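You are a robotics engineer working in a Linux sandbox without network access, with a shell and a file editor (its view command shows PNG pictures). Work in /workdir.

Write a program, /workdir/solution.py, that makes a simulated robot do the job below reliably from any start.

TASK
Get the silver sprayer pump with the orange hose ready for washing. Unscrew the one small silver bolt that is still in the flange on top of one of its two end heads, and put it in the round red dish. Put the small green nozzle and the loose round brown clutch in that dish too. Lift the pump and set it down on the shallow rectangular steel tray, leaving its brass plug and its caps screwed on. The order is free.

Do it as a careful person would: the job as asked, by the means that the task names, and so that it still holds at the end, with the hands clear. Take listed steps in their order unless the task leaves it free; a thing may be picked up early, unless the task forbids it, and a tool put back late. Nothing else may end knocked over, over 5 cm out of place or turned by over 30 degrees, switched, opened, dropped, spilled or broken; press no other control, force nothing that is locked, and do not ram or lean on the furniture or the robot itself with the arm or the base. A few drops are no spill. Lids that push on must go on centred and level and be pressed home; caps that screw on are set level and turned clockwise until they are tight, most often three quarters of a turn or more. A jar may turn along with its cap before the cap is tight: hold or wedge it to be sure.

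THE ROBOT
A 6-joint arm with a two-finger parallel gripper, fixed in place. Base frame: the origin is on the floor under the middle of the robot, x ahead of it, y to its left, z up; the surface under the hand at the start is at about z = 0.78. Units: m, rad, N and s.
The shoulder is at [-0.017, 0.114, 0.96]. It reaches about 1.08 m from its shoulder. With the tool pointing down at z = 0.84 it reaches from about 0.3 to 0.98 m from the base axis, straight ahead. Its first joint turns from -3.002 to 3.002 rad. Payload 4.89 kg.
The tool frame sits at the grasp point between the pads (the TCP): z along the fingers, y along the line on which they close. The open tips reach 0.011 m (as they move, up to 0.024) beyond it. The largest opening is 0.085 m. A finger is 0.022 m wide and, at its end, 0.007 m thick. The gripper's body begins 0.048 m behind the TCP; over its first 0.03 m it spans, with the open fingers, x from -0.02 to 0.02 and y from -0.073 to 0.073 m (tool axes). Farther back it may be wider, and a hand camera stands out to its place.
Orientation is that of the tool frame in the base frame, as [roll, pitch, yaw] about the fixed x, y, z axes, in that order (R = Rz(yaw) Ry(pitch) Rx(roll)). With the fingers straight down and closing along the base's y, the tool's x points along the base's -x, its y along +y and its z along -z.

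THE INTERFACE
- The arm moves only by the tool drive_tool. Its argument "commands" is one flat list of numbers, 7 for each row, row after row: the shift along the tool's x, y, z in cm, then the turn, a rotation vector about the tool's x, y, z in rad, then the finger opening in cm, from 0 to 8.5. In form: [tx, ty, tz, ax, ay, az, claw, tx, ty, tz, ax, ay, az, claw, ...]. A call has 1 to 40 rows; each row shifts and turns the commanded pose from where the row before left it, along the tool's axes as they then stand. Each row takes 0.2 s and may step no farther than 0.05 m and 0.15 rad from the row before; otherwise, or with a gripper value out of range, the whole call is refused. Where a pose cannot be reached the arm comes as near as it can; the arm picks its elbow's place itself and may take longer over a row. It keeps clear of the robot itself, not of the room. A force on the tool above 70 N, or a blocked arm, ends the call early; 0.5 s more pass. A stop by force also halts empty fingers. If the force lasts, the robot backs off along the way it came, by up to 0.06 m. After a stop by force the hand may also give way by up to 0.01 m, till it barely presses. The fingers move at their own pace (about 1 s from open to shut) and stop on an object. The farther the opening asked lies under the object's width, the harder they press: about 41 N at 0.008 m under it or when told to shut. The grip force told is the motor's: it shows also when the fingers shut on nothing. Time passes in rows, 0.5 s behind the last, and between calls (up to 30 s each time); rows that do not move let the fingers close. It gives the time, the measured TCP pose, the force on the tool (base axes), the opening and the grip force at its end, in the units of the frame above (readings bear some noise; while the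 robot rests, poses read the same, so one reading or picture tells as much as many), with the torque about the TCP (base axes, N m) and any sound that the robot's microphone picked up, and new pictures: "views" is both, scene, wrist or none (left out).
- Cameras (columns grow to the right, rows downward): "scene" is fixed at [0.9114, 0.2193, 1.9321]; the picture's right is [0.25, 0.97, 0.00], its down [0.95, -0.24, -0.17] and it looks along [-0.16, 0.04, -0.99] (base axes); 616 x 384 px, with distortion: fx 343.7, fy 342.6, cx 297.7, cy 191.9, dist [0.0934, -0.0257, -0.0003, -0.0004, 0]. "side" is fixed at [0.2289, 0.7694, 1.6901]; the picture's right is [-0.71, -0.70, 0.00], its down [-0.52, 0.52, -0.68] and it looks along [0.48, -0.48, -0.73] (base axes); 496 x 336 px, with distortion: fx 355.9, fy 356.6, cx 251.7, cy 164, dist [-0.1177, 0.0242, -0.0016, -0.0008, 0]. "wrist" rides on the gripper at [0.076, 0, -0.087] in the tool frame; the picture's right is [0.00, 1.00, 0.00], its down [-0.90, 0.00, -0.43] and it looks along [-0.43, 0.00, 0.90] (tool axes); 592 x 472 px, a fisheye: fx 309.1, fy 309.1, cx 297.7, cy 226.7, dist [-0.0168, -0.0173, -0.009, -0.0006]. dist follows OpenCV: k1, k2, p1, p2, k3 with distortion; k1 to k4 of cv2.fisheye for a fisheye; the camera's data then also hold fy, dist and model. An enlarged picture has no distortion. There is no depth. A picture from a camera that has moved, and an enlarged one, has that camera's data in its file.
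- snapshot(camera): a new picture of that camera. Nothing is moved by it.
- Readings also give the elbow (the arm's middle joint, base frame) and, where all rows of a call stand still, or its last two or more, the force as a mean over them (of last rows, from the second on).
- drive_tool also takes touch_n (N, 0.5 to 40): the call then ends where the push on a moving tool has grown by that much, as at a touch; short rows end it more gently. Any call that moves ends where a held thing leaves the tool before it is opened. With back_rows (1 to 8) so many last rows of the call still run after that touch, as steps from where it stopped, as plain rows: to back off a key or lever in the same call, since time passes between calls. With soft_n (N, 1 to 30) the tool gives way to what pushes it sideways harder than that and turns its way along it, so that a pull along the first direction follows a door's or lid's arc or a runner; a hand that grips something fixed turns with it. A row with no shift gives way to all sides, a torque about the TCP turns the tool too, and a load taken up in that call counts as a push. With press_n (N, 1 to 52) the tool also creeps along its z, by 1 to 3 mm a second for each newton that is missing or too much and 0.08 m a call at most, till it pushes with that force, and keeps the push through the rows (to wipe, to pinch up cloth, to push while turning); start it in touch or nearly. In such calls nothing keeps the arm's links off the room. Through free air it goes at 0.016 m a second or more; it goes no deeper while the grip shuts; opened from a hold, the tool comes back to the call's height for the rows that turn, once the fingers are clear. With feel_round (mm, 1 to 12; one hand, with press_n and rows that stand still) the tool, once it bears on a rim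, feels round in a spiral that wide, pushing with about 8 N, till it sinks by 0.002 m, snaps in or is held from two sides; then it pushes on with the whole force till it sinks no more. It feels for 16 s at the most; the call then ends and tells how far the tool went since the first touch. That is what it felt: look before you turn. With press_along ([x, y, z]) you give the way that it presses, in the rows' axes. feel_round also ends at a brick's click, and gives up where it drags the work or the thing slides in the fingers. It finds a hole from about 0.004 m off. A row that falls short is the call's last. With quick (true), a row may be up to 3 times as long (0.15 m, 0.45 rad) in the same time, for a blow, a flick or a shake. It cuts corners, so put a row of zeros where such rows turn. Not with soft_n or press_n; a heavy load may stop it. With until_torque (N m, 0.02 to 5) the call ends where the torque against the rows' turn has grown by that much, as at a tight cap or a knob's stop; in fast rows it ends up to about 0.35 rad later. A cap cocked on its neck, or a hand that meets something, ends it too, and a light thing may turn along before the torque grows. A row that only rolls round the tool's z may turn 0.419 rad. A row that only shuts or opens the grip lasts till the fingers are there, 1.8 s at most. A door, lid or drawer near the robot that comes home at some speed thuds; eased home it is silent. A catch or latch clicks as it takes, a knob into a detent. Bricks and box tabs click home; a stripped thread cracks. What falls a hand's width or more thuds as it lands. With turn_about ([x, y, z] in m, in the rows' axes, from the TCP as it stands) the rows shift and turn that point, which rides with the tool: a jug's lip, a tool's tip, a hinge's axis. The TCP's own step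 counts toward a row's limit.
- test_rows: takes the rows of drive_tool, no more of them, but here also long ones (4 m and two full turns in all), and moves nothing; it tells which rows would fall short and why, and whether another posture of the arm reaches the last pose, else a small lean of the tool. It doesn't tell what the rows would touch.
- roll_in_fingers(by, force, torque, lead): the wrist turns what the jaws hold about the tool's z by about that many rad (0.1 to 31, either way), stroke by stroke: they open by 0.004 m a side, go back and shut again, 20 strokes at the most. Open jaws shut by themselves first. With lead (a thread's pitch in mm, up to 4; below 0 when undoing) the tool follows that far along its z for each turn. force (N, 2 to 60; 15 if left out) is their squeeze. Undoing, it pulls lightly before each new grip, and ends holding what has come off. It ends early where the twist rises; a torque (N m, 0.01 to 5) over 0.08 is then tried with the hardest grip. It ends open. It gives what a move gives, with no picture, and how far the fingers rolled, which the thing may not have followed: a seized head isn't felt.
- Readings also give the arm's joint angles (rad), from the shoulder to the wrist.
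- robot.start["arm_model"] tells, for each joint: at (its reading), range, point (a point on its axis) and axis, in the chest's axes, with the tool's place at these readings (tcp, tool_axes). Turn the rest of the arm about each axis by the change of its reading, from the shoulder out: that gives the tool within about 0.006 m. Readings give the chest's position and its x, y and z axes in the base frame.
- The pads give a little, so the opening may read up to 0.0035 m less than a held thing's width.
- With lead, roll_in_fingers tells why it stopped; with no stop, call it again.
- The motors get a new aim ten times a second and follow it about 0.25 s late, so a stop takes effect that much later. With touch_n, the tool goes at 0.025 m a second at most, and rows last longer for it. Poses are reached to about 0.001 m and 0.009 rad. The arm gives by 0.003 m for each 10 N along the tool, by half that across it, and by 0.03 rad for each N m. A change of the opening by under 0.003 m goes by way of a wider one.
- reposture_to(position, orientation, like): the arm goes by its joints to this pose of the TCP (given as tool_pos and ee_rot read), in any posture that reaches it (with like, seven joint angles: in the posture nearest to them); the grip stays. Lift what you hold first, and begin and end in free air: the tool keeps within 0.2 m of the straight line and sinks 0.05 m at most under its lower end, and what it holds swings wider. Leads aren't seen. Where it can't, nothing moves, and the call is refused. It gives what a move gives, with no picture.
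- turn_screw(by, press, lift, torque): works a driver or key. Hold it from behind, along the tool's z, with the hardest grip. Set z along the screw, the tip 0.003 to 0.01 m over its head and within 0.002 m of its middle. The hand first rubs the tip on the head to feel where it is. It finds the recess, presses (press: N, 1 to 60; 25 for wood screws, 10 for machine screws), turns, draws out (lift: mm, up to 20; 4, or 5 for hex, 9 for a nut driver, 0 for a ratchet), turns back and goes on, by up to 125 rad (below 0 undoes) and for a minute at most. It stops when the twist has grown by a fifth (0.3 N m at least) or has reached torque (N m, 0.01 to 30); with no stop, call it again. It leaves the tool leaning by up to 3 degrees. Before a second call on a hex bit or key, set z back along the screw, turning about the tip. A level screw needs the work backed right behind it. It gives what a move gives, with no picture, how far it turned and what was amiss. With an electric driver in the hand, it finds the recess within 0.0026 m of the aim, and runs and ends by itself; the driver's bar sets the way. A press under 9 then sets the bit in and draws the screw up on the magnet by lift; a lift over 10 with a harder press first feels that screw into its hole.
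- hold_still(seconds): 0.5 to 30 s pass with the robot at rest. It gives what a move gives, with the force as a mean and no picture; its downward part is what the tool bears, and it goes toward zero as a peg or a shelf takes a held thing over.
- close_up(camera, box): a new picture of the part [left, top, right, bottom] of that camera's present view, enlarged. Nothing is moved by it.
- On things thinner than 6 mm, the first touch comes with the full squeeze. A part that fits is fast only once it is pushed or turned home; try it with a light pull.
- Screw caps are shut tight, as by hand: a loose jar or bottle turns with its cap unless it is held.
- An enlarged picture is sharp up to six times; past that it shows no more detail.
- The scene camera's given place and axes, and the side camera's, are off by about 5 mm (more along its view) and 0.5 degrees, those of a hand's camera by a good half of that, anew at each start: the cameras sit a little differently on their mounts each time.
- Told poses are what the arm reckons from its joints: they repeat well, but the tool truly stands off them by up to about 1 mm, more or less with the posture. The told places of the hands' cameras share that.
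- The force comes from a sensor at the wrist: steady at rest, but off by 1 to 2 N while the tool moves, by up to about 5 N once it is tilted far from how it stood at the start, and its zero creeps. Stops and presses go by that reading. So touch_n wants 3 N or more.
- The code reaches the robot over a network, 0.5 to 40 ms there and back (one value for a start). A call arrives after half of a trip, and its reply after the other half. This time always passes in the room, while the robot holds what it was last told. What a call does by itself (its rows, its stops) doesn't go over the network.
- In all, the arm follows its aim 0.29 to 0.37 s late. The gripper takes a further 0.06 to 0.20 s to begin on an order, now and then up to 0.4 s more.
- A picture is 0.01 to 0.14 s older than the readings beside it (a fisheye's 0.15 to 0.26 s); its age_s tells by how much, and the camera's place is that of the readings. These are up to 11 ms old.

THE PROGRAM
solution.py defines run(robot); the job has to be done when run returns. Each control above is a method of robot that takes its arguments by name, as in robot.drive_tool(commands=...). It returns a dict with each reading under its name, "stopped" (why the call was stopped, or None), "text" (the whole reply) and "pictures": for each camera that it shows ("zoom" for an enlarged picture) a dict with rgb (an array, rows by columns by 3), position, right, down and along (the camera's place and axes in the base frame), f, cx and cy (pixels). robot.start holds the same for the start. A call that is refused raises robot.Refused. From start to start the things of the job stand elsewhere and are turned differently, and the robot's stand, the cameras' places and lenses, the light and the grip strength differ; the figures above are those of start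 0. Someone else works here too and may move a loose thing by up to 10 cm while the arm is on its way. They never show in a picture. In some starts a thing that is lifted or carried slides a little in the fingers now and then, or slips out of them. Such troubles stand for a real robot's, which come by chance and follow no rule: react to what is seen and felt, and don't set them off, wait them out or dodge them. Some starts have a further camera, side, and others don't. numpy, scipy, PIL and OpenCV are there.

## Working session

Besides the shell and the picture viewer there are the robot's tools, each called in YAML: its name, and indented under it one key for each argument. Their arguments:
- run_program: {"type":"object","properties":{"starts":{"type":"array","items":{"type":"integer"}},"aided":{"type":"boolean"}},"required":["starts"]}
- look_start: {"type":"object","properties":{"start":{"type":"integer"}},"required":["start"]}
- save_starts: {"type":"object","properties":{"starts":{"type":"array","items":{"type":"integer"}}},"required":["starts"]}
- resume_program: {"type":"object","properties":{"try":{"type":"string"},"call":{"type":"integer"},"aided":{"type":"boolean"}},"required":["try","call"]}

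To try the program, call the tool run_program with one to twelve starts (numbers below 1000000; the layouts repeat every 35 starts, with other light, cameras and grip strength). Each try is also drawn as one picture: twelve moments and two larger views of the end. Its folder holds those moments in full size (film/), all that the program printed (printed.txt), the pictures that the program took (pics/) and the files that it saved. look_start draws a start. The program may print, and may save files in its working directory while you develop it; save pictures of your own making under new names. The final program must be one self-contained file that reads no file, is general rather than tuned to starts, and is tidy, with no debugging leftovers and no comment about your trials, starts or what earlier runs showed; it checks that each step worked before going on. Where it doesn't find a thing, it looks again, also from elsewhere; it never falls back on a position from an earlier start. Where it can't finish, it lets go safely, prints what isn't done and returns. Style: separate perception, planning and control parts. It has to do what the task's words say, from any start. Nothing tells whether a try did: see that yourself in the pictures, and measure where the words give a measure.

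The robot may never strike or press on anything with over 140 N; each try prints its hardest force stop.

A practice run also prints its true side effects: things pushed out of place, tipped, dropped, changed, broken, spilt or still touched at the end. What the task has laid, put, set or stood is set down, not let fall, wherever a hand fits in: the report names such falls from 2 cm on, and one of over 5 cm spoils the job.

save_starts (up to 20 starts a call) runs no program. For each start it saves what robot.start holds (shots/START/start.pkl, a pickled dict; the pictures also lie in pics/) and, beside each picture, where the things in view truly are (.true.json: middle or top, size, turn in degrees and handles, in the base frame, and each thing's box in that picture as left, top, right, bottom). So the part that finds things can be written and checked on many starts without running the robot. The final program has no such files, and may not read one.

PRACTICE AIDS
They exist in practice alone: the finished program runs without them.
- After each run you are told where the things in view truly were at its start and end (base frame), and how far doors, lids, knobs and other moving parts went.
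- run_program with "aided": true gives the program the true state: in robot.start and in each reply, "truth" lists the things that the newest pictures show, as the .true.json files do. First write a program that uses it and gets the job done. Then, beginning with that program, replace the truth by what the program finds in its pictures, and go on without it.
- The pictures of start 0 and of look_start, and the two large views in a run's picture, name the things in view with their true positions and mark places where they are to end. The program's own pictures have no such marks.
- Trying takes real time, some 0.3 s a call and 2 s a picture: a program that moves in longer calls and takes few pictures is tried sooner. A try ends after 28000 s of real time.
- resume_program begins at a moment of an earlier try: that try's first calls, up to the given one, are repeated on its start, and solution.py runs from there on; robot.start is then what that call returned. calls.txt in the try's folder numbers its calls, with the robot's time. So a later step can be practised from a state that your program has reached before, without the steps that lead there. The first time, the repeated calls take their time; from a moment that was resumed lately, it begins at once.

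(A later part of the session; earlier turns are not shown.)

run_program:
  starts: [79,80,81,82,83,84,85,86,87,88,89,90]

```text
start 79: the program ran to its end; ended at 970 s after 448 calls; force stops 0; side effects: none; picture: runs/050_start79/film.png
truly, at the start (base frame, m): green nozzle middle [0.644, 0.36, 0.784], turned -158.0 degrees; red tank lid middle [1.044, 0.045, 0.794], turned 83.0 degrees; sprayer pump middle [0.769, 0.475, 0.825], turned -82.0 degrees; steel parts tray middle [0.45, 0.23, 0.791], turned -90.0 degrees; loose clutch middle [0.646, 0.321, 0.785], turned -90.0 degrees; small screwdriver middle [0.595, 0.049, 0.786], turned 162.0 degrees; long T-spanner middle [0.702, -0.014, 0.796], turned 16.0 degrees; 4.5 mm T-handle hex key middle [0.666, -0.032, 0.785], turned -80.0 degrees; blue rag middle [0.72, 0.067, 0.793]; 3 mm T-handle hex key middle [0.714, -0.048, 0.787], turned -117.0 degrees; green screwdriver middle [0.755, -0.314, 0.941], turned -58.0 degrees; 4 mm T-handle hex key middle [0.794, -0.009, 0.785], turned -86.0 degrees; cleaning brush middle [0.806, -0.294, 0.94], turned 122.0 degrees; steel pin middle [0.8, 0.034, 0.789], turned -172.0 degrees; yellow screwdriver middle [0.888, -0.24, 0.943], turned -59.0 degrees; 19 mm plug spanner middle [0.834, -0.258, 0.945], turned -59.0 degrees
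truly, at the end (base frame, m): green nozzle middle [1.043, 0.082, 0.788], turned 143.0 degrees; red tank lid middle [1.044, 0.045, 0.794], turned 83.0 degrees; right head's rear bolt hole middle [0.569, 0.286, 0.85], turned -1.0 degrees; sprayer pump middle [0.446, 0.23, 0.827], turned -1.0 degrees; steel parts tray middle [0.449, 0.229, 0.791], turned -90.0 degrees; loose clutch middle [1.012, 0.047, 0.794], turned -149.0 degrees; drain plug middle [0.448, 0.284, 0.866], turned -1.0 degrees; clutch drum middle [0.445, 0.153, 0.829], turned to 0.1 degrees (shut 0.0, open 360.0); grease cup middle [0.352, 0.225, 0.835], turned 179.0 degrees; grease cup middle [0.54, 0.221, 0.835], turned 179.0 degrees; oil cap middle [0.448, 0.318, 0.829], turned -1.0 degrees; small screwdriver middle [0.595, 0.049, 0.786], turned 162.0 degrees; 4.5 mm T-handle hex key middle [0.666, -0.032, 0.785], turned -80.0 degrees; blue rag middle [0.72, 0.067, 0.793]; long T-spanner middle [0.702, -0.014, 0.796], turned 16.0 degrees; 10 mm spanner middle [0.729, 0.332, 0.783], turned -93.0 degrees
truly, parts that move: clutch drum turns from 0 (shut) to 360 (open) degrees: 0 at the start, 0 to 0.2 on the way, 0.1 at the end; clutch rotor turns from 0 (shut) to 360 (open) degrees: 0 at the start, 0 to 0 on the way, 0 at the end; primer bulb slides from 0 (shut) to 6 (open) mm: -0 at the start, -0 to -0 on the way, -0 at the end; choke lever turns from 0 (shut) to 60 (open) degrees: 0 at the start, 0 to 0 on the way, 0 at the end
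While trying to unscrew the bolt and put it in the dish: what the fingers held has slipped out.

start 80: the program ran to its end; ended at 783 s after 376 calls; force stops 0; side effects: green nozzle was let fall 3 cm into its place; picture: runs/050_start80/film.png
truly, at the start (base frame, m): green nozzle middle [0.644, 0.36, 0.784], turned -158.0 degrees; red tank lid middle [0.993, 0.024, 0.794], turned -35.0 degrees; sprayer pump middle [0.769, 0.475, 0.825], turned -82.0 degrees; steel parts tray middle [0.45, 0.23, 0.791], turned -90.0 degrees; loose clutch middle [0.646, 0.321, 0.785], turned -90.0 degrees; small screwdriver middle [0.595, 0.049, 0.786], turned 162.0 degrees; 10 mm spanner middle [0.729, 0.333, 0.783], turned -92.0 degrees; blue rag middle [0.72, 0.067, 0.793]; grease cup middle [0.775, 0.381, 0.833], turned 98.0 degrees; clutch drum middle [0.693, 0.464, 0.825], turned to 0.0 degrees (shut 0.0, open 360.0); 4.5 mm T-handle hex key middle [0.666, -0.032, 0.785], turned -80.0 degrees; head bolt middle [0.843, 0.363, 0.853], turned -82.0 degrees; long T-spanner middle [0.702, -0.014, 0.796], turned 16.0 degrees; short T-spanner middle [0.544, 0.51, 0.786], turned 18.0 degrees; 3 mm T-handle hex key middle [0.714, -0.048, 0.787], turned -117.0 degrees; 4 mm T-handle hex key middle [0.794, -0.009, 0.785], turned -86.0 degrees
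truly, at the end (base frame, m): green nozzle middle [0.977, 0.057, 0.793], turned -175.0 degrees; red tank lid middle [0.993, 0.024, 0.794], turned -35.0 degrees; right head's rear bolt hole middle [0.543, 0.3, 0.85], turned 6.0 degrees; sprayer pump middle [0.429, 0.23, 0.827], turned 6.0 degrees; steel parts tray middle [0.43, 0.228, 0.791], turned -83.0 degrees; loose clutch middle [0.994, 0.026, 0.797], turned -169.0 degrees; drain plug middle [0.423, 0.284, 0.866], turned 6.0 degrees; clutch drum middle [0.437, 0.153, 0.829], turned to 0.0 degrees (shut 0.0, open 360.0); grease cup middle [0.336, 0.212, 0.835], turned -174.0 degrees; grease cup middle [0.523, 0.233, 0.835], turned -174.0 degrees; oil cap middle [0.419, 0.317, 0.829], turned 6.0 degrees; small screwdriver middle [0.595, 0.049, 0.786], turned 162.0 degrees; 4.5 mm T-handle hex key middle [0.666, -0.032, 0.785], turned -80.0 degrees; blue rag middle [0.72, 0.067, 0.793]; long T-spanner middle [0.702, -0.014, 0.796], turned 16.0 degrees; short T-spanner middle [0.544, 0.51, 0.786], turned 18.0 degrees
truly, parts that move: clutch drum turns from 0 (shut) to 360 (open) degrees: 0 at the start, -0.1 to 0.1 on the way, 0 at the end; clutch rotor turns from 0 (shut) to 360 (open) degrees: 0 at the start, 0 to 0 on the way, 0 at the end; primer bulb slides from 0 (shut) to 6 (open) mm: -0 at the start, -0 to -0 on the way, -0 at the end; clutch rotor turns from 0 (shut) to 360 (open) degrees: 0 at the start, 0 to 0 on the way, 0 at the end; choke lever turns from 0 (shut) to 60 (open) degrees: -0 at the start, -0 to -0 on the way, -0 at the end; clutch rotor turns from 0 (shut) to 360 (open) degrees: -0 at the start, -0 to -0 on the way, -0 at the end
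While trying to put the nozzle in the dish: the fingers have missed the nozzle.
While trying to put the nozzle in the dish: what the fingers held has slipped out.
While trying to set the pump in the tray: what the fingers held has slipped out.

start 81: the program ran to its end; ended at 727 s after 332 calls; force stops 0; side effects: none; picture: runs/050_start81/film.png
truly, at the start (base frame, m): green nozzle middle [0.644, 0.36, 0.784], turned -158.0 degrees; red tank lid middle [1.012, 0.019, 0.794], turned 22.0 degrees; sprayer pump middle [0.77, 0.475, 0.825], turned -82.0 degrees; steel parts tray middle [0.45, 0.23, 0.791], turned -90.0 degrees; loose clutch middle [0.646, 0.32, 0.785], turned -90.0 degrees; short T-spanner middle [0.544, 0.51, 0.786], turned 18.0 degrees; clutch rotor middle [0.425, 0.675, 0.84], turned to -0.0 degrees (shut 0.0, open 360.0); stripped engine middle [0.451, 0.697, 0.844], turned -90.0 degrees; primer bulb middle [0.395, 0.737, 0.873], slid to -0.0 (shut 0.0, open 0.006); choke lever middle [0.437, 0.771, 0.893], turned to 0.0 degrees (shut 0.0, open 60.0); clutch drum middle [0.693, 0.464, 0.825], turned to 0.0 degrees (shut 0.0, open 360.0); clutch rotor middle [0.661, 0.635, 0.846], turned to 0.0 degrees (shut 0.0, open 360.0)
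truly, at the end (base frame, m): green nozzle middle [0.964, 0.018, 0.798], turned 160.0 degrees; red tank lid middle [1.012, 0.019, 0.794], turned 22.0 degrees; right head's rear bolt hole middle [0.569, 0.289, 0.851], turned 0.0 degrees; sprayer pump middle [0.448, 0.232, 0.826], turned 0.0 degrees; steel parts tray middle [0.45, 0.23, 0.791], turned -90.0 degrees; loose clutch middle [1.011, 0.022, 0.796], turned -147.0 degrees; drain plug middle [0.448, 0.286, 0.866], turned 0.0 degrees; clutch drum middle [0.448, 0.155, 0.826], turned to -0.0 degrees (shut 0.0, open 360.0); grease cup middle [0.354, 0.225, 0.834], turned 180.0 degrees; grease cup middle [0.542, 0.225, 0.834], turned 180.0 degrees; oil cap middle [0.448, 0.32, 0.83], turned 0.0 degrees; small screwdriver middle [0.595, 0.049, 0.786], turned 162.0 degrees; 4.5 mm T-handle hex key middle [0.666, -0.032, 0.785], turned -80.0 degrees; blue rag middle [0.72, 0.067, 0.793]; long T-spanner middle [0.702, -0.014, 0.796], turned 16.0 degrees; 10 mm spanner middle [0.73, 0.335, 0.783], turned -93.0 degrees
truly, parts that move: clutch rotor turns from 0 (shut) to 360 (open) degrees: -0 at the start, -0 to -0 on the way, -0 at the end; primer bulb slides from 0 (shut) to 6 (open) mm: -0 at the start, -0 to -0 on the way, -0 at the end; choke lever turns from 0 (shut) to 60 (open) degrees: 0 at the start, 0 to 0 on the way, 0 at the end; clutch drum turns from 0 (shut) to 360 (open) degrees: 0 at the start, 0 to 0 on the way, -0 at the end; clutch rotor turns from 0 (shut) to 360 (open) degrees: 0 at the start, 0 to 0 on the way, 0 at the end; clutch rotor turns from 0 (shut) to 360 (open) degrees: 0 at the start, 0 to 0 on the way, 0 at the end

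start 82: the program ran to its end; ended at 763 s after 378 calls; force stops 0; side effects: none; picture: runs/050_start82/film.png
truly, at the start (base frame, m): green nozzle middle [0.644, 0.36, 0.784], turned -158.0 degrees; red tank lid middle [0.957, 0.03, 0.794], turned 0.0 degrees; sprayer pump middle [0.769, 0.475, 0.825], turned -82.0 degrees; steel parts tray middle [0.45, 0.23, 0.791], turned -90.0 degrees; loose clutch middle [0.646, 0.321, 0.785], turned -90.0 degrees; green screwdriver middle [0.755, -0.314, 0.941], turned -58.0 degrees; cleaning brush middle [0.806, -0.294, 0.94], turned 122.0 degrees; yellow screwdriver middle [0.888, -0.24, 0.943], turned -59.0 degrees; long T-spanner middle [0.702, -0.014, 0.796], turned 16.0 degrees; 19 mm plug spanner middle [0.834, -0.258, 0.945], turned -59.0 degrees; teal screwdriver middle [0.906, -0.227, 0.943], turned -57.0 degrees; 4.5 mm T-handle hex key middle [0.666, -0.032, 0.785], turned -80.0 degrees; small screwdriver middle [0.595, 0.049, 0.786], turned 162.0 degrees; tool tray middle [0.831, -0.285, 0.942], turned -58.0 degrees; 3 mm T-handle hex key middle [0.714, -0.048, 0.787], turned -117.0 degrees; 12 mm spanner middle [0.868, -0.252, 0.938], turned -58.0 degrees
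truly, at the end (base frame, m): green nozzle middle [1.002, 0.037, 0.788], turned 169.0 degrees; red tank lid middle [0.957, 0.03, 0.794], turned 0.0 degrees; right head's rear bolt hole middle [0.569, 0.289, 0.851], turned -1.0 degrees; sprayer pump middle [0.448, 0.233, 0.826], turned -1.0 degrees; steel parts tray middle [0.45, 0.23, 0.791], turned -90.0 degrees; loose clutch middle [0.954, 0.031, 0.797], turned -140.0 degrees; drain plug middle [0.448, 0.286, 0.866], turned -1.0 degrees; clutch drum middle [0.447, 0.156, 0.826], turned to 0.0 degrees (shut 0.0, open 360.0); grease cup middle [0.354, 0.227, 0.834], turned 179.0 degrees; grease cup middle [0.542, 0.224, 0.834], turned 179.0 degrees; oil cap middle [0.449, 0.321, 0.83], turned -1.0 degrees; small screwdriver middle [0.595, 0.049, 0.786], turned 162.0 degrees; 4.5 mm T-handle hex key middle [0.666, -0.032, 0.785], turned -80.0 degrees; blue rag middle [0.72, 0.067, 0.793]; long T-spanner middle [0.702, -0.014, 0.796], turned 16.0 degrees; 10 mm spanner middle [0.727, 0.333, 0.783], turned -92.0 degrees
truly, parts that move: clutch drum turns from 0 (shut) to 360 (open) degrees: 0 at the start, 0 to 0 on the way, 0 at the end; clutch rotor turns from 0 (shut) to 360 (open) degrees: 0 at the start, 0 to 0 on the way, 0 at the end; primer bulb slides from 0 (shut) to 6 (open) mm: -0 at the start, -0 to -0 on the way, -0 at the end; choke lever turns from 0 (shut) to 60 (open) degrees: 0 at the start, 0 to 0 on the way, 0 at the end
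While trying to put the clutch in the dish: the fingers have missed the clutch.
While trying to put the clutch in the dish: what the fingers held has slipped out.
While trying to put the clutch in the dish: what the fingers held has slipped out.

start 83: the program ran to its end; ended at 757 s after 342 calls; force stops 0; side effects: none; picture: runs/050_start83/film.png
truly, at the start (base frame, m): green nozzle middle [0.644, 0.31, 0.784], turned -158.0 degrees; red tank lid middle [0.993, -0.018, 0.794], turned 168.0 degrees; sprayer pump middle [0.769, 0.425, 0.825], turned -82.0 degrees; steel parts tray middle [0.45, 0.18, 0.791], turned -90.0 degrees; loose clutch middle [0.646, 0.271, 0.785], turned -90.0 degrees; clutch rotor middle [0.425, 0.625, 0.84], turned to -0.0 degrees (shut 0.0, open 360.0); primer bulb middle [0.395, 0.688, 0.873], slid to -0.0 (shut 0.0, open 0.006); stripped engine middle [0.451, 0.647, 0.844], turned -90.0 degrees; short T-spanner middle [0.544, 0.46, 0.786], turned 18.0 degrees
truly, at the end (base frame, m): green nozzle middle [0.946, -0.017, 0.788], turned 162.0 degrees; red tank lid middle [0.993, -0.018, 0.794], turned 168.0 degrees; right head's rear bolt hole middle [0.571, 0.238, 0.851], turned 0.0 degrees; sprayer pump middle [0.45, 0.181, 0.827], turned 0.0 degrees; steel parts tray middle [0.45, 0.18, 0.791], turned -90.0 degrees; loose clutch middle [0.991, -0.021, 0.796], turned -88.0 degrees; drain plug middle [0.45, 0.235, 0.866], turned 0.0 degrees; clutch drum middle [0.449, 0.104, 0.829], turned to -0.1 degrees (shut 0.0, open 360.0); grease cup middle [0.355, 0.174, 0.835], turned 180.0 degrees; grease cup middle [0.543, 0.173, 0.835], turned 180.0 degrees; oil cap middle [0.45, 0.269, 0.829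], turned 0.0 degrees; small screwdriver middle [0.595, -0.001, 0.786], turned 162.0 degrees; 4.5 mm T-handle hex key middle [0.666, -0.082, 0.785], turned -80.0 degrees; blue rag middle [0.72, 0.017, 0.793]; long T-spanner middle [0.702, -0.064, 0.796], turned 16.0 degrees; 10 mm spanner middle [0.727, 0.283, 0.783], turned -93.0 degrees
truly, parts that move: clutch rotor turns from 0 (shut) to 360 (open) degrees: -0 at the start, -0 to -0 on the way, 0 at the end; primer bulb slides from 0 (shut) to 6 (open) mm: -0 at the start, -0 to -0 on the way, -0 at the end; clutch drum turns from 0 (shut) to 360 (open) degrees: 0 at the start, -0.1 to 0.2 on the way, -0.1 at the end

start 84: the program ran to its end; ended at 1044 s after 521 calls; force stops 0; side effects: none; picture: runs/050_start84/film.png
truly, at the start (base frame, m): green nozzle middle [0.644, 0.36, 0.784], turned -158.0 degrees; red tank lid middle [1.032, 0.045, 0.794], turned 102.0 degrees; sprayer pump middle [0.769, 0.475, 0.825], turned -82.0 degrees; steel parts tray middle [0.45, 0.23, 0.791], turned -90.0 degrees; loose clutch middle [0.646, 0.321, 0.785], turned -90.0 degrees; short T-spanner middle [0.544, 0.51, 0.786], turned 18.0 degrees
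truly, at the end (base frame, m): green nozzle middle [1.02, 0.033, 0.788], turned -54.0 degrees; red tank lid middle [1.032, 0.045, 0.794], turned 102.0 degrees; sprayer pump middle [0.439, 0.226, 0.827], turned 1.0 degrees; steel parts tray middle [0.439, 0.225, 0.791], turned -88.0 degrees; loose clutch middle [1.01, 0.065, 0.794], turned -146.0 degrees; head bolt middle [0.972, 0.024, 0.8], turned -134.0 degrees; 20 mm hexagon screw middle [1.003, 0.024, 0.788], turned -8.0 degrees; plunger seal middle [0.986, 0.034, 0.787], turned 102.0 degrees; 14 mm hexagon screw middle [1.008, 0.013, 0.788], turned 145.0 degrees; long socket screw middle [1.008, 0.076, 0.788], turned 33.0 degrees; thick rusty nut middle [1.032, 0.045, 0.787], turned 102.0 degrees; long socket screw middle [1.032, 0.015, 0.788], turned -20.0 degrees; valve seat middle [1.045, 0.059, 0.789], turned 102.0 degrees; long M6 bolt middle [1.037, 0.087, 0.788], turned 91.0 degrees; stubby screw middle [1.039, -0.002, 0.789], turned -48.0 degrees; head bolt middle [1.057, 0.011, 0.789], turned 85.0 degrees
truly, parts that move: clutch drum turns from 0 (shut) to 360 (open) degrees: 0 at the start, -0.4 to 0 on the way, -0.1 at the end; clutch rotor turns from 0 (shut) to 360 (open) degrees: 0 at the start, 0 to 0 on the way, 0 at the end; primer bulb slides from 0 (shut) to 6 (open) mm: -0 at the start, -0 to -0 on the way, -0 at the end
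While trying to put the nozzle in the dish: the fingers have missed the nozzle.
While trying to put the nozzle in the dish: the hand cannot get at the nozzle.
While trying to put the nozzle in the dish: the hand cannot get at the nozzle.
While trying to put the nozzle in the dish: the hand cannot get at the nozzle.
While trying to put the nozzle in the dish: the hand cannot get at the nozzle.
While trying to put the nozzle in the dish: the hand cannot get at the nozzle.
While trying to set the pump in the tray: what the fingers held has slipped out.
While trying to unscrew the bolt and put it in the dish: what the fingers held has slipped out.
While trying to unscrew the bolt and put it in the dish: what the fingers held has slipped out.
While trying to unscrew the bolt and put it in the dish: what the fingers held has slipped out.

start 85: the program ran to its end; ended at 905 s after 452 calls; force stops 0; side effects: none; picture: runs/050_start85/film.png
truly, at the start (base frame, m): green nozzle middle [0.644, 0.41, 0.784], turned -158.0 degrees; red tank lid middle [0.999, 0.072, 0.794], turned 130.0 degrees; sprayer pump middle [0.77, 0.525, 0.825], turned -82.0 degrees; steel parts tray middle [0.45, 0.28, 0.791], turned -90.0 degrees; loose clutch middle [0.646, 0.37, 0.785], turned -90.0 degrees; small screwdriver middle [0.595, 0.099, 0.786], turned 162.0 degrees; short T-spanner middle [0.544, 0.56, 0.786], turned 18.0 degrees; 10 mm spanner middle [0.729, 0.382, 0.783], turned -92.0 degrees; 4.5 mm T-handle hex key middle [0.666, 0.018, 0.785], turned -80.0 degrees; blue rag middle [0.72, 0.117, 0.793]; clutch drum middle [0.693, 0.514, 0.825], turned to 0.0 degrees (shut 0.0, open 360.0); long T-spanner middle [0.702, 0.036, 0.796], turned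 16.0 degrees; grease cup middle [0.775, 0.431, 0.833], turned 98.0 degrees
truly, at the end (base frame, m): green nozzle middle [0.966, 0.098, 0.788], turned 146.0 degrees; red tank lid middle [0.999, 0.072, 0.794], turned 130.0 degrees; right head's rear bolt hole middle [0.57, 0.337, 0.851], turned -1.0 degrees; sprayer pump middle [0.448, 0.282, 0.826], turned -1.0 degrees; steel parts tray middle [0.45, 0.279, 0.791], turned -90.0 degrees; loose clutch middle [0.998, 0.07, 0.797], turned -76.0 degrees; drain plug middle [0.449, 0.335, 0.866], turned -1.0 degrees; clutch drum middle [0.446, 0.205, 0.826], turned to 0.0 degrees (shut 0.0, open 360.0); grease cup middle [0.354, 0.276, 0.834], turned 179.0 degrees; grease cup middle [0.542, 0.272, 0.834], turned 179.0 degrees; oil cap middle [0.449, 0.369, 0.83], turned -1.0 degrees; small screwdriver middle [0.595, 0.099, 0.786], turned 162.0 degrees; 4.5 mm T-handle hex key middle [0.666, 0.018, 0.785], turned -80.0 degrees; blue rag middle [0.72, 0.117, 0.793]; long T-spanner middle [0.702, 0.036, 0.796], turned 16.0 degrees; 10 mm spanner middle [0.728, 0.382, 0.783], turned -92.0 degrees
truly, parts that move: clutch drum turns from 0 (shut) to 360 (open) degrees: 0 at the start, 0 to 0 on the way, 0 at the end; clutch rotor turns from 0 (shut) to 360 (open) degrees: 0 at the start, 0 to 0 on the way, 0 at the end; primer bulb slides from 0 (shut) to 6 (open) mm: -0 at the start, -0 to -0 on the way, -0 at the end; starter handle slides from 0 (shut) to 450 (open) mm: -0 at the start, -0 to -0 on the way, -0 at the end
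While trying to put the clutch in the dish: the fingers have missed the clutch.
While trying to put the clutch in the dish: what the fingers held has slipped out.
While trying to put the clutch in the dish: what the fingers held has slipped out.
While trying to put the clutch in the dish: what the fingers held has slipped out.
While trying to unscrew the bolt and put it in the dish: what the fingers held has slipped out.

start 86: the program ran to its end; ended at 714 s after 306 calls; force stops 0; side effects: none; picture: runs/050_start86/film.png
truly, at the start (base frame, m): green nozzle middle [0.644, 0.36, 0.784], turned -158.0 degrees; red tank lid middle [1.047, 0.022, 0.794], turned -177.0 degrees; sprayer pump middle [0.77, 0.475, 0.825], turned -82.0 degrees; steel parts tray middle [0.45, 0.23, 0.791], turned -90.0 degrees; loose clutch middle [0.646, 0.32, 0.785], turned -90.0 degrees; green screwdriver middle [0.755, -0.314, 0.941], turned -58.0 degrees; long T-spanner middle [0.702, -0.014, 0.796], turned 16.0 degrees; cleaning brush middle [0.806, -0.295, 0.94], turned 122.0 degrees; 4.5 mm T-handle hex key middle [0.666, -0.032, 0.785], turned -80.0 degrees; small screwdriver middle [0.595, 0.049, 0.786], turned 162.0 degrees; 19 mm plug spanner middle [0.834, -0.258, 0.945], turned -59.0 degrees; yellow screwdriver middle [0.888, -0.24, 0.943], turned -59.0 degrees; 3 mm T-handle hex key middle [0.714, -0.048, 0.787], turned -117.0 degrees; tool tray middle [0.831, -0.285, 0.942], turned -58.0 degrees; teal screwdriver middle [0.906, -0.227, 0.943], turned -57.0 degrees; blue rag middle [0.72, 0.067, 0.793]
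truly, at the end (base frame, m): green nozzle middle [1.069, 0.031, 0.788], turned 143.0 degrees; red tank lid middle [1.047, 0.022, 0.794], turned -177.0 degrees; right head's rear bolt hole middle [0.571, 0.287, 0.85], turned -1.0 degrees; sprayer pump middle [0.449, 0.23, 0.827], turned -1.0 degrees; steel parts tray middle [0.45, 0.23, 0.791], turned -90.0 degrees; loose clutch middle [1.016, 0.024, 0.798], turned -149.0 degrees; drain plug middle [0.45, 0.284, 0.866], turned -1.0 degrees; clutch drum middle [0.448, 0.153, 0.829], turned to -0.0 degrees (shut 0.0, open 360.0); grease cup middle [0.355, 0.224, 0.835], turned 179.0 degrees; grease cup middle [0.543, 0.222, 0.835], turned 179.0 degrees; oil cap middle [0.45, 0.318, 0.829], turned -1.0 degrees; small screwdriver middle [0.595, 0.049, 0.786], turned 162.0 degrees; 4.5 mm T-handle hex key middle [0.666, -0.032, 0.785], turned -80.0 degrees; blue rag middle [0.72, 0.067, 0.793]; long T-spanner middle [0.702, -0.014, 0.796], turned 16.0 degrees; 10 mm spanner middle [0.729, 0.332, 0.783], turned -92.0 degrees
truly, parts that move: clutch drum turns from 0 (shut) to 360 (open) degrees: 0 at the start, -0.1 to 0 on the way, -0 at the end; clutch rotor turns from 0 (shut) to 360 (open) degrees: 0 at the start, 0 to 0 on the way, -0 at the end; primer bulb slides from 0 (shut) to 6 (open) mm: -0 at the start, -0 to -0 on the way, -0 at the end

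start 87: the program ran to its end; ended at 1059 s after 499 calls; force stops 1, the hardest at 70 N; side effects: none; picture: runs/050_start87/film.png
truly, at the start (base frame, m): green nozzle middle [0.644, 0.36, 0.784], turned -158.0 degrees; red tank lid middle [1.062, 0.002, 0.794], turned 117.0 degrees; sprayer pump middle [0.769, 0.475, 0.825], turned -82.0 degrees; steel parts tray middle [0.45, 0.23, 0.791], turned -90.0 degrees; loose clutch middle [0.646, 0.321, 0.785], turned -90.0 degrees; small screwdriver middle [0.595, 0.049, 0.786], turned 162.0 degrees; long T-spanner middle [0.702, -0.014, 0.796], turned 16.0 degrees; 4.5 mm T-handle hex key middle [0.666, -0.032, 0.785], turned -80.0 degrees; green screwdriver middle [0.755, -0.314, 0.941], turned -58.0 degrees; 24 mm spanner middle [0.48, -0.372, 0.787], turned -88.0 degrees; 3 mm T-handle hex key middle [0.714, -0.048, 0.787], turned -117.0 degrees; cleaning brush middle [0.806, -0.294, 0.94], turned 122.0 degrees; blue rag middle [0.72, 0.067, 0.793]; 19 mm plug spanner middle [0.834, -0.258, 0.945], turned -59.0 degrees; tool tray middle [0.831, -0.285, 0.942], turned -58.0 degrees
truly, at the end (base frame, m): green nozzle middle [1.019, -0.02, 0.793], turned 154.0 degrees; red tank lid middle [1.062, 0.002, 0.794], turned 117.0 degrees; right head's rear bolt hole middle [0.57, 0.289, 0.851], turned -1.0 degrees; sprayer pump middle [0.449, 0.233, 0.826], turned -1.0 degrees; steel parts tray middle [0.45, 0.23, 0.791], turned -90.0 degrees; loose clutch middle [1.042, 0.02, 0.796], turned -108.0 degrees; drain plug middle [0.449, 0.286, 0.866], turned -1.0 degrees; clutch drum middle [0.447, 0.156, 0.826], turned to 0.3 degrees (shut 0.0, open 360.0); grease cup middle [0.354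, 0.227, 0.834], turned 179.0 degrees; grease cup middle [0.542, 0.224, 0.834], turned 179.0 degrees; oil cap middle [0.45, 0.321, 0.83], turned -1.0 degrees; small screwdriver middle [0.595, 0.049, 0.786], turned 162.0 degrees; 4.5 mm T-handle hex key middle [0.666, -0.032, 0.785], turned -80.0 degrees; blue rag middle [0.72, 0.067, 0.793]; 10 mm spanner middle [0.726, 0.333, 0.783], turned -92.0 degrees; long T-spanner middle [0.702, -0.014, 0.796], turned 16.0 degrees
truly, parts that move: clutch drum turns from 0 (shut) to 360 (open) degrees: 0 at the start, 0 to 0.3 on the way, 0.3 at the end; clutch rotor turns from 0 (shut) to 360 (open) degrees: 0 at the start, 0 to 0 on the way, -0 at the end; primer bulb slides from 0 (shut) to 6 (open) mm: -0 at the start, -0 to -0 on the way, -0 at the end; starter handle slides from 0 (shut) to 450 (open) mm: -0 at the start, -0 to -0 on the way, -0 at the end
While trying to put the nozzle in the dish: what the fingers held has slipped out.
While trying to put the nozzle in the dish: what the fingers held has slipped out.
While trying to set the pump in the tray: the arm was held up (it fell short).
While trying to set the pump in the tray: the arm was held up (it fell short).
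While trying to set the pump in the tray: the arm was held up (it fell short).
While trying to set the pump in the tray: what the fingers held has slipped out.
While trying to unscrew the bolt and put it in the dish: what the fingers held has slipped out.

start 88: the program ran to its end; ended at 824 s after 370 calls; force stops 0; side effects: none; picture: runs/050_start88/film.png
truly, at the start (base frame, m): red tank lid middle [0.996, -0.015, 0.794], turned 22.0 degrees; sprayer pump middle [0.769, 0.425, 0.825], turned -82.0 degrees; steel parts tray middle [0.45, 0.18, 0.791], turned -90.0 degrees; loose clutch middle [0.646, 0.271, 0.785], turned -90.0 degrees; short T-spanner middle [0.544, 0.46, 0.786], turned 18.0 degrees; clutch rotor middle [0.425, 0.625, 0.84], turned to -0.0 degrees (shut 0.0, open 360.0); stripped engine middle [0.451, 0.647, 0.844], turned -90.0 degrees; clutch drum middle [0.693, 0.414, 0.825], turned to 0.0 degrees (shut 0.0, open 360.0); primer bulb middle [0.395, 0.688, 0.873], slid to -0.0 (shut 0.0, open 0.006); clutch rotor middle [0.661, 0.585, 0.846], turned to 0.0 degrees (shut 0.0, open 360.0)
truly, at the end (base frame, m): green nozzle middle [0.949, -0.014, 0.798], turned 158.0 degrees; red tank lid middle [0.996, -0.015, 0.794], turned 22.0 degrees; right head's rear bolt hole middle [0.57, 0.239, 0.851], turned 0.0 degrees; sprayer pump middle [0.449, 0.182, 0.826], turned 0.0 degrees; steel parts tray middle [0.45, 0.18, 0.791], turned -90.0 degrees; loose clutch middle [0.994, -0.009, 0.796], turned -167.0 degrees; drain plug middle [0.449, 0.235, 0.866], turned 0.0 degrees; clutch drum middle [0.449, 0.105, 0.826], turned to 0.2 degrees (shut 0.0, open 360.0); grease cup middle [0.355, 0.174, 0.834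], turned 180.0 degrees; grease cup middle [0.543, 0.174, 0.834], turned 180.0 degrees; oil cap middle [0.449, 0.27, 0.83], turned 0.0 degrees; small screwdriver middle [0.595, -0.001, 0.786], turned 162.0 degrees; 4.5 mm T-handle hex key middle [0.666, -0.082, 0.785], turned -80.0 degrees; blue rag middle [0.72, 0.017, 0.793]; long T-spanner middle [0.702, -0.064, 0.796], turned 16.0 degrees; 10 mm spanner middle [0.727, 0.281, 0.783], turned -92.0 degrees
truly, parts that move: clutch rotor turns from 0 (shut) to 360 (open) degrees: -0 at the start, -0 to -0 on the way, -0 at the end; clutch drum turns from 0 (shut) to 360 (open) degrees: 0 at the start, 0 to 0.2 on the way, 0.2 at the end; primer bulb slides from 0 (shut) to 6 (open) mm: -0 at the start, -0 to -0 on the way, -0 at the end; clutch rotor turns from 0 (shut) to 360 (open) degrees: 0 at the start, 0 to 0 on the way, 0 at the end; clutch rotor turns from 0 (shut) to 360 (open) degrees: 0 at the start, 0 to 0 on the way, 0 at the end
While trying to set the pump in the tray: what the fingers held has slipped out.
While trying to set the pump in the tray: what the fingers held has slipped out.
While trying to unscrew the bolt and put it in the dish: what the fingers held has slipped out.

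start 89: the program ran to its end; ended at 1112 s after 608 calls; force stops 1, the hardest at 70 N; side effects: none; picture: runs/050_start89/film.png
truly, at the start (base frame, m): green nozzle middle [0.644, 0.36, 0.784], turned -158.0 degrees; red tank lid middle [1.018, 0.012, 0.794], turned -2.0 degrees; sprayer pump middle [0.77, 0.475, 0.825], turned -82.0 degrees; steel parts tray middle [0.45, 0.23, 0.791], turned -90.0 degrees; loose clutch middle [0.646, 0.32, 0.785], turned -90.0 degrees; short T-spanner middle [0.544, 0.51, 0.786], turned 18.0 degrees; clutch drum middle [0.693, 0.464, 0.825], turned to 0.0 degrees (shut 0.0, open 360.0); 10 mm spanner middle [0.729, 0.332, 0.783], turned -92.0 degrees; grease cup middle [0.775, 0.381, 0.833], turned 98.0 degrees; small screwdriver middle [0.595, 0.049, 0.786], turned 162.0 degrees; head bolt middle [0.843, 0.363, 0.853], turned -82.0 degrees; drain plug middle [0.822, 0.482, 0.865], turned -82.0 degrees; blue rag middle [0.72, 0.067, 0.793]; clutch rotor middle [0.661, 0.635, 0.846], turned to 0.0 degrees (shut 0.0, open 360.0); grease cup middle [0.749, 0.567, 0.833], turned 98.0 degrees; clutch rotor middle [0.425, 0.675, 0.84], turned to -0.0 degrees (shut 0.0, open 360.0)
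truly, at the end (base frame, m): green nozzle middle [0.969, 0.008, 0.792], turned -178.0 degrees; red tank lid middle [1.018, 0.012, 0.794], turned -2.0 degrees; right head's rear bolt hole middle [0.572, 0.287, 0.851], turned 0.0 degrees; sprayer pump middle [0.451, 0.23, 0.827], turned 0.0 degrees; steel parts tray middle [0.45, 0.229, 0.791], turned -90.0 degrees; loose clutch middle [1.012, 0.014, 0.797], turned -109.0 degrees; head bolt middle [0.827, 0.038, 0.789], turned -6.0 degrees; steel pin middle [0.801, 0.032, 0.789], turned -172.0 degrees; 3 mm T-handle hex key middle [0.823, -0.033, 0.787], turned -98.0 degrees; 4 mm T-handle hex key middle [0.794, -0.01, 0.785], turned -86.0 degrees; teal screwdriver middle [0.906, -0.227, 0.943], turned -57.0 degrees; blue rag middle [0.72, 0.067, 0.793]; yellow screwdriver middle [0.888, -0.24, 0.943], turned -59.0 degrees; 3 mm T-handle hex key middle [0.714, -0.048, 0.787], turned -117.0 degrees; stubby screw middle [0.971, 0.016, 0.788], turned -123.0 degrees; head bolt middle [0.979, -0.004, 0.789], turned -19.0 degrees
truly, parts that move: clutch drum turns from 0 (shut) to 360 (open) degrees: 0 at the start, -0.2 to 0 on the way, -0.2 at the end; clutch rotor turns from 0 (shut) to 360 (open) degrees: 0 at the start, 0 to 0 on the way, 0 at the end; clutch rotor turns from 0 (shut) to 360 (open) degrees: -0 at the start, -0 to -0 on the way, -0 at the end; clutch rotor turns from 0 (shut) to 360 (open) degrees: 0 at the start, 0 to 0 on the way, -0 at the end; primer bulb slides from 0 (shut) to 6 (open) mm: -0 at the start, -0 to -0 on the way, -0 at the end
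While trying to put the clutch in the dish: the fingers have missed the clutch.
While trying to unscrew the bolt and put it in the dish: what the fingers held has slipped out.
While trying to unscrew the bolt and put it in the dish: the fingers met something beside the bolt.
While trying to unscrew the bolt and put it in the dish: the fingers met something beside the bolt.
While trying to unscrew the bolt and put it in the dish: the fingers met something beside the bolt.
While trying to unscrew the bolt and put it in the dish: the fingers met something beside the bolt.
While trying to unscrew the bolt and put it in the dish: the fingers met something beside the bolt.
While trying to unscrew the bolt and put it in the dish: the fingers met something beside the bolt.
While trying to unscrew the bolt and put it in the dish: the fingers met something beside the bolt.
While trying to unscrew the bolt and put it in the dish: the fingers met something beside the bolt.
While trying to unscrew the bolt and put it in the dish: the fingers met something beside the bolt.
While trying to unscrew the bolt and put it in the dish: the fingers met something beside the bolt.
While trying to unscrew the bolt and put it in the dish: the fingers met something beside the bolt.
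Not done: unscrew the bolt and put it in the dish.

start 90: the program ran to its end; ended at 769 s after 365 calls; force stops 0; side effects: none; picture: runs/050_start90/film.png
truly, at the start (base frame, m): green nozzle middle [0.644, 0.36, 0.784], turned -158.0 degrees; red tank lid middle [1.049, -0.021, 0.794], turned -1.0 degrees; sprayer pump middle [0.77, 0.475, 0.825], turned -82.0 degrees; steel parts tray middle [0.45, 0.23, 0.791], turned -90.0 degrees; loose clutch middle [0.646, 0.32, 0.785], turned -90.0 degrees; short T-spanner middle [0.544, 0.51, 0.786], turned 18.0 degrees; clutch drum middle [0.693, 0.464, 0.825], turned to 0.0 degrees (shut 0.0, open 360.0); 10 mm spanner middle [0.729, 0.332, 0.783], turned -92.0 degrees; grease cup middle [0.775, 0.381, 0.833], turned 98.0 degrees; small screwdriver middle [0.595, 0.049, 0.786], turned 162.0 degrees; blue rag middle [0.72, 0.067, 0.793]; head bolt middle [0.843, 0.363, 0.853], turned -82.0 degrees; 4.5 mm T-handle hex key middle [0.666, -0.032, 0.785], turned -80.0 degrees
truly, at the end (base frame, m): green nozzle middle [1.071, 0.007, 0.788], turned -21.0 degrees; red tank lid middle [1.049, -0.021, 0.794], turned -1.0 degrees; right head's rear bolt hole middle [0.572, 0.289, 0.851], turned 0.0 degrees; sprayer pump middle [0.451, 0.232, 0.826], turned 0.0 degrees; steel parts tray middle [0.451, 0.229, 0.791], turned -90.0 degrees; loose clutch middle [1.022, -0.008, 0.797], turned -155.0 degrees; drain plug middle [0.451, 0.285, 0.866], turned 0.0 degrees; clutch drum middle [0.45, 0.155, 0.826], turned to -0.0 degrees (shut 0.0, open 360.0); grease cup middle [0.357, 0.225, 0.834], turned 180.0 degrees; grease cup middle [0.545, 0.224, 0.834], turned 180.0 degrees; oil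 cap middle [0.451, 0.32, 0.83], turned 0.0 degrees; small screwdriver middle [0.595, 0.049, 0.786], turned 162.0 degrees; 4.5 mm T-handle hex key middle [0.666, -0.032, 0.785], turned -80.0 degrees; blue rag middle [0.72, 0.067, 0.793]; long T-spanner middle [0.702, -0.014, 0.796], turned 16.0 degrees; 10 mm spanner middle [0.731, 0.333, 0.783], turned -92.0 degrees
truly, parts that move: clutch drum turns from 0 (shut) to 360 (open) degrees: 0 at the start, 0 to 0 on the way, -0 at the end; clutch rotor turns from 0 (shut) to 360 (open) degrees: 0 at the start, 0 to 0 on the way, -0 at the end; primer bulb slides from 0 (shut) to 6 (open) mm: -0 at the start, -0 to -0 on the way, -0 at the end
While trying to put the nozzle in the dish: what the fingers held has slipped out.
While trying to unscrew the bolt and put it in the dish: what the fingers held has slipped out.
```

```bash
cd /workdir && grep -n "force on the tool passed\|above 70\|blocked\|fell short\|too high\|70 N" runs/050_start87/log.txt runs/050_start89/log.txt | cut -c1-250 | head; grep -n "stopped" runs/050_start87/log.txt runs/050_start89/log.txt | grep -v "changed by as much\|left the tool" | cut -c1-260 | head
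```

```text
runs/050_start87/log.txt:207: 209.1    ! find Trouble('the arm was held up (it fell short)')
runs/050_start87/log.txt:208: 209.1   ! tidy_tray Trouble('the arm was held up (it fell short)')
runs/050_start87/log.txt:209: 209.1  ! bring_pump Trouble('the arm was held up (it fell short)')
runs/050_start87/log.txt:210: 209.1 ! set_pump_in_tray Trouble('the arm was held up (it fell short)')
runs/050_start87/log.txt:239: 250.6    ! find Trouble('the arm was held up (it fell short)')
runs/050_start87/log.txt:240: 250.6   ! tidy_tray Trouble('the arm was held up (it fell short)')
runs/050_start87/log.txt:241: 250.6  ! bring_pump Trouble('the arm was held up (it fell short)')
runs/050_start87/log.txt:242: 250.6 ! set_pump_in_tray Trouble('the arm was held up (it fell short)')
runs/050_start87/log.txt:271: 292.4    ! find Trouble('the arm was held up (it fell short)')
runs/050_start87/log.txt:272: 292.4   ! tidy_tray Trouble('the arm was held up (it fell short)')
runs/050_start87/log.txt:330: 365.9   . #192 rows 40 touch -> [739.  358.6 909.3] F[-1.3 -0.2  1.2] Mz 0.00 w69.2 g0 stopped in row 15: the force on the tool passed its limit at 70 N (the readings are from a
runs/050_start89/log.txt:200: 217.1   . #128 rows 40 touch -> [655.8 297.5 897.3] F[  0.4   0.  -22. ] Mz 0.01 w78.8 g42 stopped in row 36: the force on the tool passed its limit at 70 N (the readings are from a
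```

```bash
cd /workdir && n=$(grep -n "! .*fell short" runs/050_start87/log.txt | head -1 | cut -d: -f1); sed -n "$((n-30)),$((n+4))p" runs/050_start87/log.txt | cut -c1-230
```

```text
 169.4    . #109 rows 6  -> [1014.9  -16.1  853.9] F[-1.3  0.8 -0.2] Mz -0.01 w16.0 g0 
 171.3  > find  dish
 171.3   . #110 rows 11  -> [1009.     1.6 1000.2] F[-1.1  0.9  0. ] Mz -0.02 w16.0 g0 
 174.2   . #111 rows 2  -> [1010.1    3.8 1000.2] F[-1.2  1.   0.8] Mz -0.04 w16.0 g0 
 175.3   locate V41 dish P(1059.4 3.3 780.0 a0.0 s0.72) 0.13 -> P(1059.4 2.7 780.0 a0.0 s0.72) 
 175.3   locate V42 dish P(1059.4 2.7 780.0 a0.0 s0.72) 0.008 0.3 -> P(1060.4 2.7 780.0 a0.0 s0.71) 
 175.3  find -> [V41 P(1060.4 2.7 780.0 a0.0 s0.71)] 
 175.3  area_changed   -> 0.000296 
 175.3 > set_pump_in_tray 
 175.3  > size_up_pump 
 175.3   > find  pump
 175.3    . #114 rows 17  -> [ 777.2  487.  1000.3] F[-0.8  0.6  0.4] Mz 0.00 w16.0 g0 
 179.6    locate V43 pump P(804.7 480.6 780.0 a8.1 s0.50) 0.13 -> P(803.8 479.9 780.0 a7.5 s0.52) 
 179.6    locate V44 pump P(803.8 479.9 780.0 a7.5 s0.52) 0.008 0.3 -> P(803.8 480.6 780.0 a7.8 s0.54) 
 179.6    locate V44 pump P(803.8 479.9 786.0 a7.5 s0.52) 0.008 0.3 -> P(803.8 481.8 786.0 a8.3 s0.43) 
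 179.6    locate V44 pump P(803.8 479.9 792.0 a7.5 s0.52) 0.008 0.3 -> P(801.8 478.2 792.0 a7.8 s0.38) 
 179.6    locate V44 pump P(803.8 479.9 798.0 a7.5 s0.52) 0.008 0.3 -> P(805.5 479.3 798.0 a8.0 s0.29) 
 179.6    locate V44 pump P(803.8 479.9 804.0 a7.5 s0.52) 0.008 0.3 -> P(797.9 482.8 804.0 a9.2 s0.26) 
 179.6   find -> [V43 P(803.8 480.6 780.0 a7.8 s0.54)] 
 179.6   . #117 rows 3  -> [ 774.3  485.8 1000.6] F[-0.6  0.4  0. ] Mz -0.01 w85.2 g0 
 185.2   . #119 rows 23  -> [ 738.3  479.  1000.1] F[-0.6  0.1  0.6] Mz 0.02 w85.2 g0 
 190.5   . #121 rows 40  -> [ 754.4  455.1 1000.3] F[-0.6  0.3  0.5] Mz -0.01 w85.2 g0 
 199.3   . #122 rows 4  -> [ 755.   454.1 1000.4] F[0.  0.3 0.2] Mz 0.00 w85.2 g0 
 200.8   fit_in_space [V45 V46 V47] pump P(803.8 480.6 780.0 a7.8 s0.54) 0.02 0.3 0.002 -> P(803.8 480.4 781.0 a8.2 l0.2 r0.4 s0.46) 
 200.8  size_up_pump -> [[V45 V46 V47] P(803.8 480.4 781.0 a8.2 l0.2 r0.4 s0.46)] 
 200.8  > bring_pump  V45 P(803.8 480.4 781.0 a8.2 l0.2 r0.4 s0.46)
 200.8   > tidy_tray 
 200.8    > find  tray
 200.8     candidates V tray -> [P(124.0 -125.1 780.0 a-90.2 s0.27)] 
 200.8     . #125 rows 26  -> [212.3 -62.4 998.9] F[-0.3  0.4  0. ] Mz -0.01 w85.2 g0 
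 209.1    ! find Trouble('the arm was held up (it fell short)')
 209.1   ! tidy_tray Trouble('the arm was held up (it fell short)')
 209.1  ! bring_pump Trouble('the arm was held up (it fell short)')
 209.1 ! set_pump_in_tray Trouble('the arm was held up (it fell short)')
 209.1 > let_go 
```

```bash
cd /workdir && sed -n "318,345p" runs/050_start87/log.txt | cut -c1-420 | grep -v locate; echo; sed -n "190,212p" runs/050_start89/log.txt | cut -c1-420| grep -v locate
```

```text
 348.6     . #184 rows 12 touch -> [778.  475.2 851.8] F[-0.3  0.2  1.3] Mz 0.01 w85.2 g0 stopped in row 12: the force on the tool changed by as much as was asked; the commanded po
 351.7     . #185 rows 2  -> [778.1 474.9 854.2] F[ 0.  -0.6  0.4] Mz 0.01 w85.2 g0 
 352.8     . #186 rows 3  -> [777.8 475.9 854.7] F[0.2 2.5 0.6] Mz -0.03 w79.2 g21 
 354.7    take_pump -> P(803.3 480.2 780.6 a8.1 l-0.4 r0.3 s0.52) 
 354.7    . #187 rows 9  -> [778.3 476.4 859.8] F[ -0.1  -0.6 -21.5] Mz -0.01 w79.2 g21 
 357.2    . #188 rows 6 touch -> [777.8 476.  896.8] F[ -0.1  -0.2 -22.2] Mz 0.00 w79.2 g20 
 360.0    . #189 rows 2  -> [777.8 476.1 896.8] F[ -0.3  -0.1 -22.1] Mz 0.01 w79.2 g20 
 361.1   lift_pump -> [P(803.3 480.2 780.6 a8.1 l-0.4 r0.3 s0.52) T(777.8 475.9 854.7 y8.3 l-0.4)] 
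 361.1   > setting  P(803.3 480.2 780.6 a8.1 l-0.4 r0.3 s0.52) P(449.6 230.2 780.0 a-90.1 s0.57)
 361.1   setting -> P(449.7 267.2 781.0 a89.9 s0.00) 
 361.1   . #190 rows 1 touch -> [777.8 476.1 896.8] F[ -0.1   0.  -22.1] Mz 0.00 w79.2 g21 
 362.0   . #191 rows 16 touch -> [789.1 396.7 896.9] F[ -0.8   0.  -21.6] Mz 0.02 w79.2 g21 
 365.9   . #192 rows 40 touch -> [739.  358.6 909.3] F[-1.3 -0.2  1.2] Mz 0.00 w69.2 g0 stopped in row 15: the force on the tool passed its limit at 70 N (the readings are from a
 369.4  ! bring_pump Slipped('what the fingers held has slipped out')
 369.4 ! set_pump_in_tray Slipped('what the fingers held has slipped out')
 369.4 > let_go 
 369.4  > release 
 369.4   . #193 rows 3  -> [737.9 359.  897.3] F[-0.4  0.3  0.4] Mz 0.02 w77.2 g0 stops so far: 1, the hardest at 70 N
 371.8   . #194 rows 6  -> [738.9 358.1 928. ] F[ 0.  -0.5 -0.2] Mz 0.02 w77.2 g0 stops so far: 1, the hardest at 70 N
 373.7  . #195 rows 2  -> [740.1 357.7 987.7] F[-0.1 -0.6 -0.6] Mz 0.02 w77.2 g0 stops so far: 1, the hardest at 70 N
 374.8 > set_pump_in_tray 
 374.8  > size_up_pump 
 374.8   > find  pump
 374.8    . #196 rows 3  -> [718.1 371.2 988.4] F[-0.6  0.1 -0.3] Mz 0.01 w77.2 g0 stops so far: 1, the hardest at 70 N
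 376.1    . #197 rows 4  -> [ 716.8  371.2 1000.4] F[-0.4  0.3 -0.2] Mz -0.01 w77.2 g0 stops so far: 1, the hardest at 70 N

 204.6     . #122 rows 3  -> [778.5 475.8 855. ] F[0.3 3.5 0. ] Mz -0.01 w79.2 g43 
 206.3    take_pump -> P(803.8 479.1 780.5 a7.9 l-0.5 r-0.2 s0.52) 
 206.3    . #123 rows 8  -> [778.7 475.7 859.2] F[  0.1   0.1 -22.5] Mz -0.01 w79.2 g43 
 208.6    . #124 rows 6 touch -> [778.1 475.5 895.6] F[  0.6  -0.1 -22.1] Mz 0.00 w79.2 g43 
 211.3    . #125 rows 2  -> [778.1 475.5 895.5] F[  0.9   0.1 -22.3] Mz 0.01 w79.2 g43 
 212.4   lift_pump -> [P(803.8 479.1 780.5 a7.9 l-0.5 r-0.2 s0.52) T(778.5 475.8 855.0 y7.9 l-0.3)] 
 212.4   > setting  P(803.8 479.1 780.5 a7.9 l-0.5 r-0.2 s0.52) P(450.0 229.3 780.0 a90.0 s0.67)
 212.4   setting -> P(450.0 266.3 781.0 a90.0 s0.00) 
 212.4   . #126 rows 1 touch -> [778.1 475.5 895.5] F[  0.8  -0.3 -22.3] Mz 0.01 w79.2 g43 
 213.3   . #127 rows 16 touch -> [789.3 395.7 896.2] F[  0.5   0.3 -22.6] Mz 0.02 w79.2 g43 
 217.1   . #128 rows 40 touch -> [655.8 297.5 897.3] F[  0.4   0.  -22. ] Mz 0.01 w78.8 g42 stopped in row 36: the force on the tool passed its limit at 70 N (the readings are from a
 224.8   . #129 rows 10 touch -> [620.  270.3 896.6] F[  0.6   0.6 -22.8] Mz 0.01 w78.8 g42 stops so far: 1, the hardest at 70 N
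 227.4   . #130 rows 2  -> [619.9 270.4 896.3] F[  0.3   0.5 -22.8] Mz 0.03 w78.8 g42 stops so far: 1, the hardest at 70 N
 228.5   > lower_pump  P(803.8 479.1 780.5 a7.9 l-0.5 r-0.2 s0.52) T(778.5 475.8 855.0 y7.9 l-0.3) P(450.0 229.3 780.0 a90.0 s0.67)
 228.5    > setting  P(803.8 479.1 780.5 a7.9 l-0.5 r-0.2 s0.52) P(450.0 229.3 780.0 a90.0 s0.67)
 228.5    setting -> P(450.0 266.3 781.0 a90.0 s0.00) 
 228.5    . #132 rows 35 touch -> [561.3 259.2 896.2] F[  0.5   0.1 -23.4] Mz 0.01 w78.8 g42 stopped in row 14: the force on the tool changed by as much as was asked; the commanded po
 232.3    . #133 rows 23 touch -> [450.5 240.5 896.1] F[  0.5  -0.1 -22.5] Mz 0.02 w78.8 g42 stops so far: 1, the hardest at 70 N
 238.5    . #134 rows 2  -> [450.5 240.5 896.2] F[  0.6   0.  -22.3] Mz 0.02 w78.8 g41 stops so far: 1, the hardest at 70 N
 239.6    > let_go 
 239.6     . #135 rows 24 touch -> [451.1 240.2 865.6] F[ -0.2  -0.7 -21.4] Mz 0.01 w78.8 g42 stopped in row 9: the force on the tool changed by as much as was asked; the commanded pos
 242.0     > release 
```

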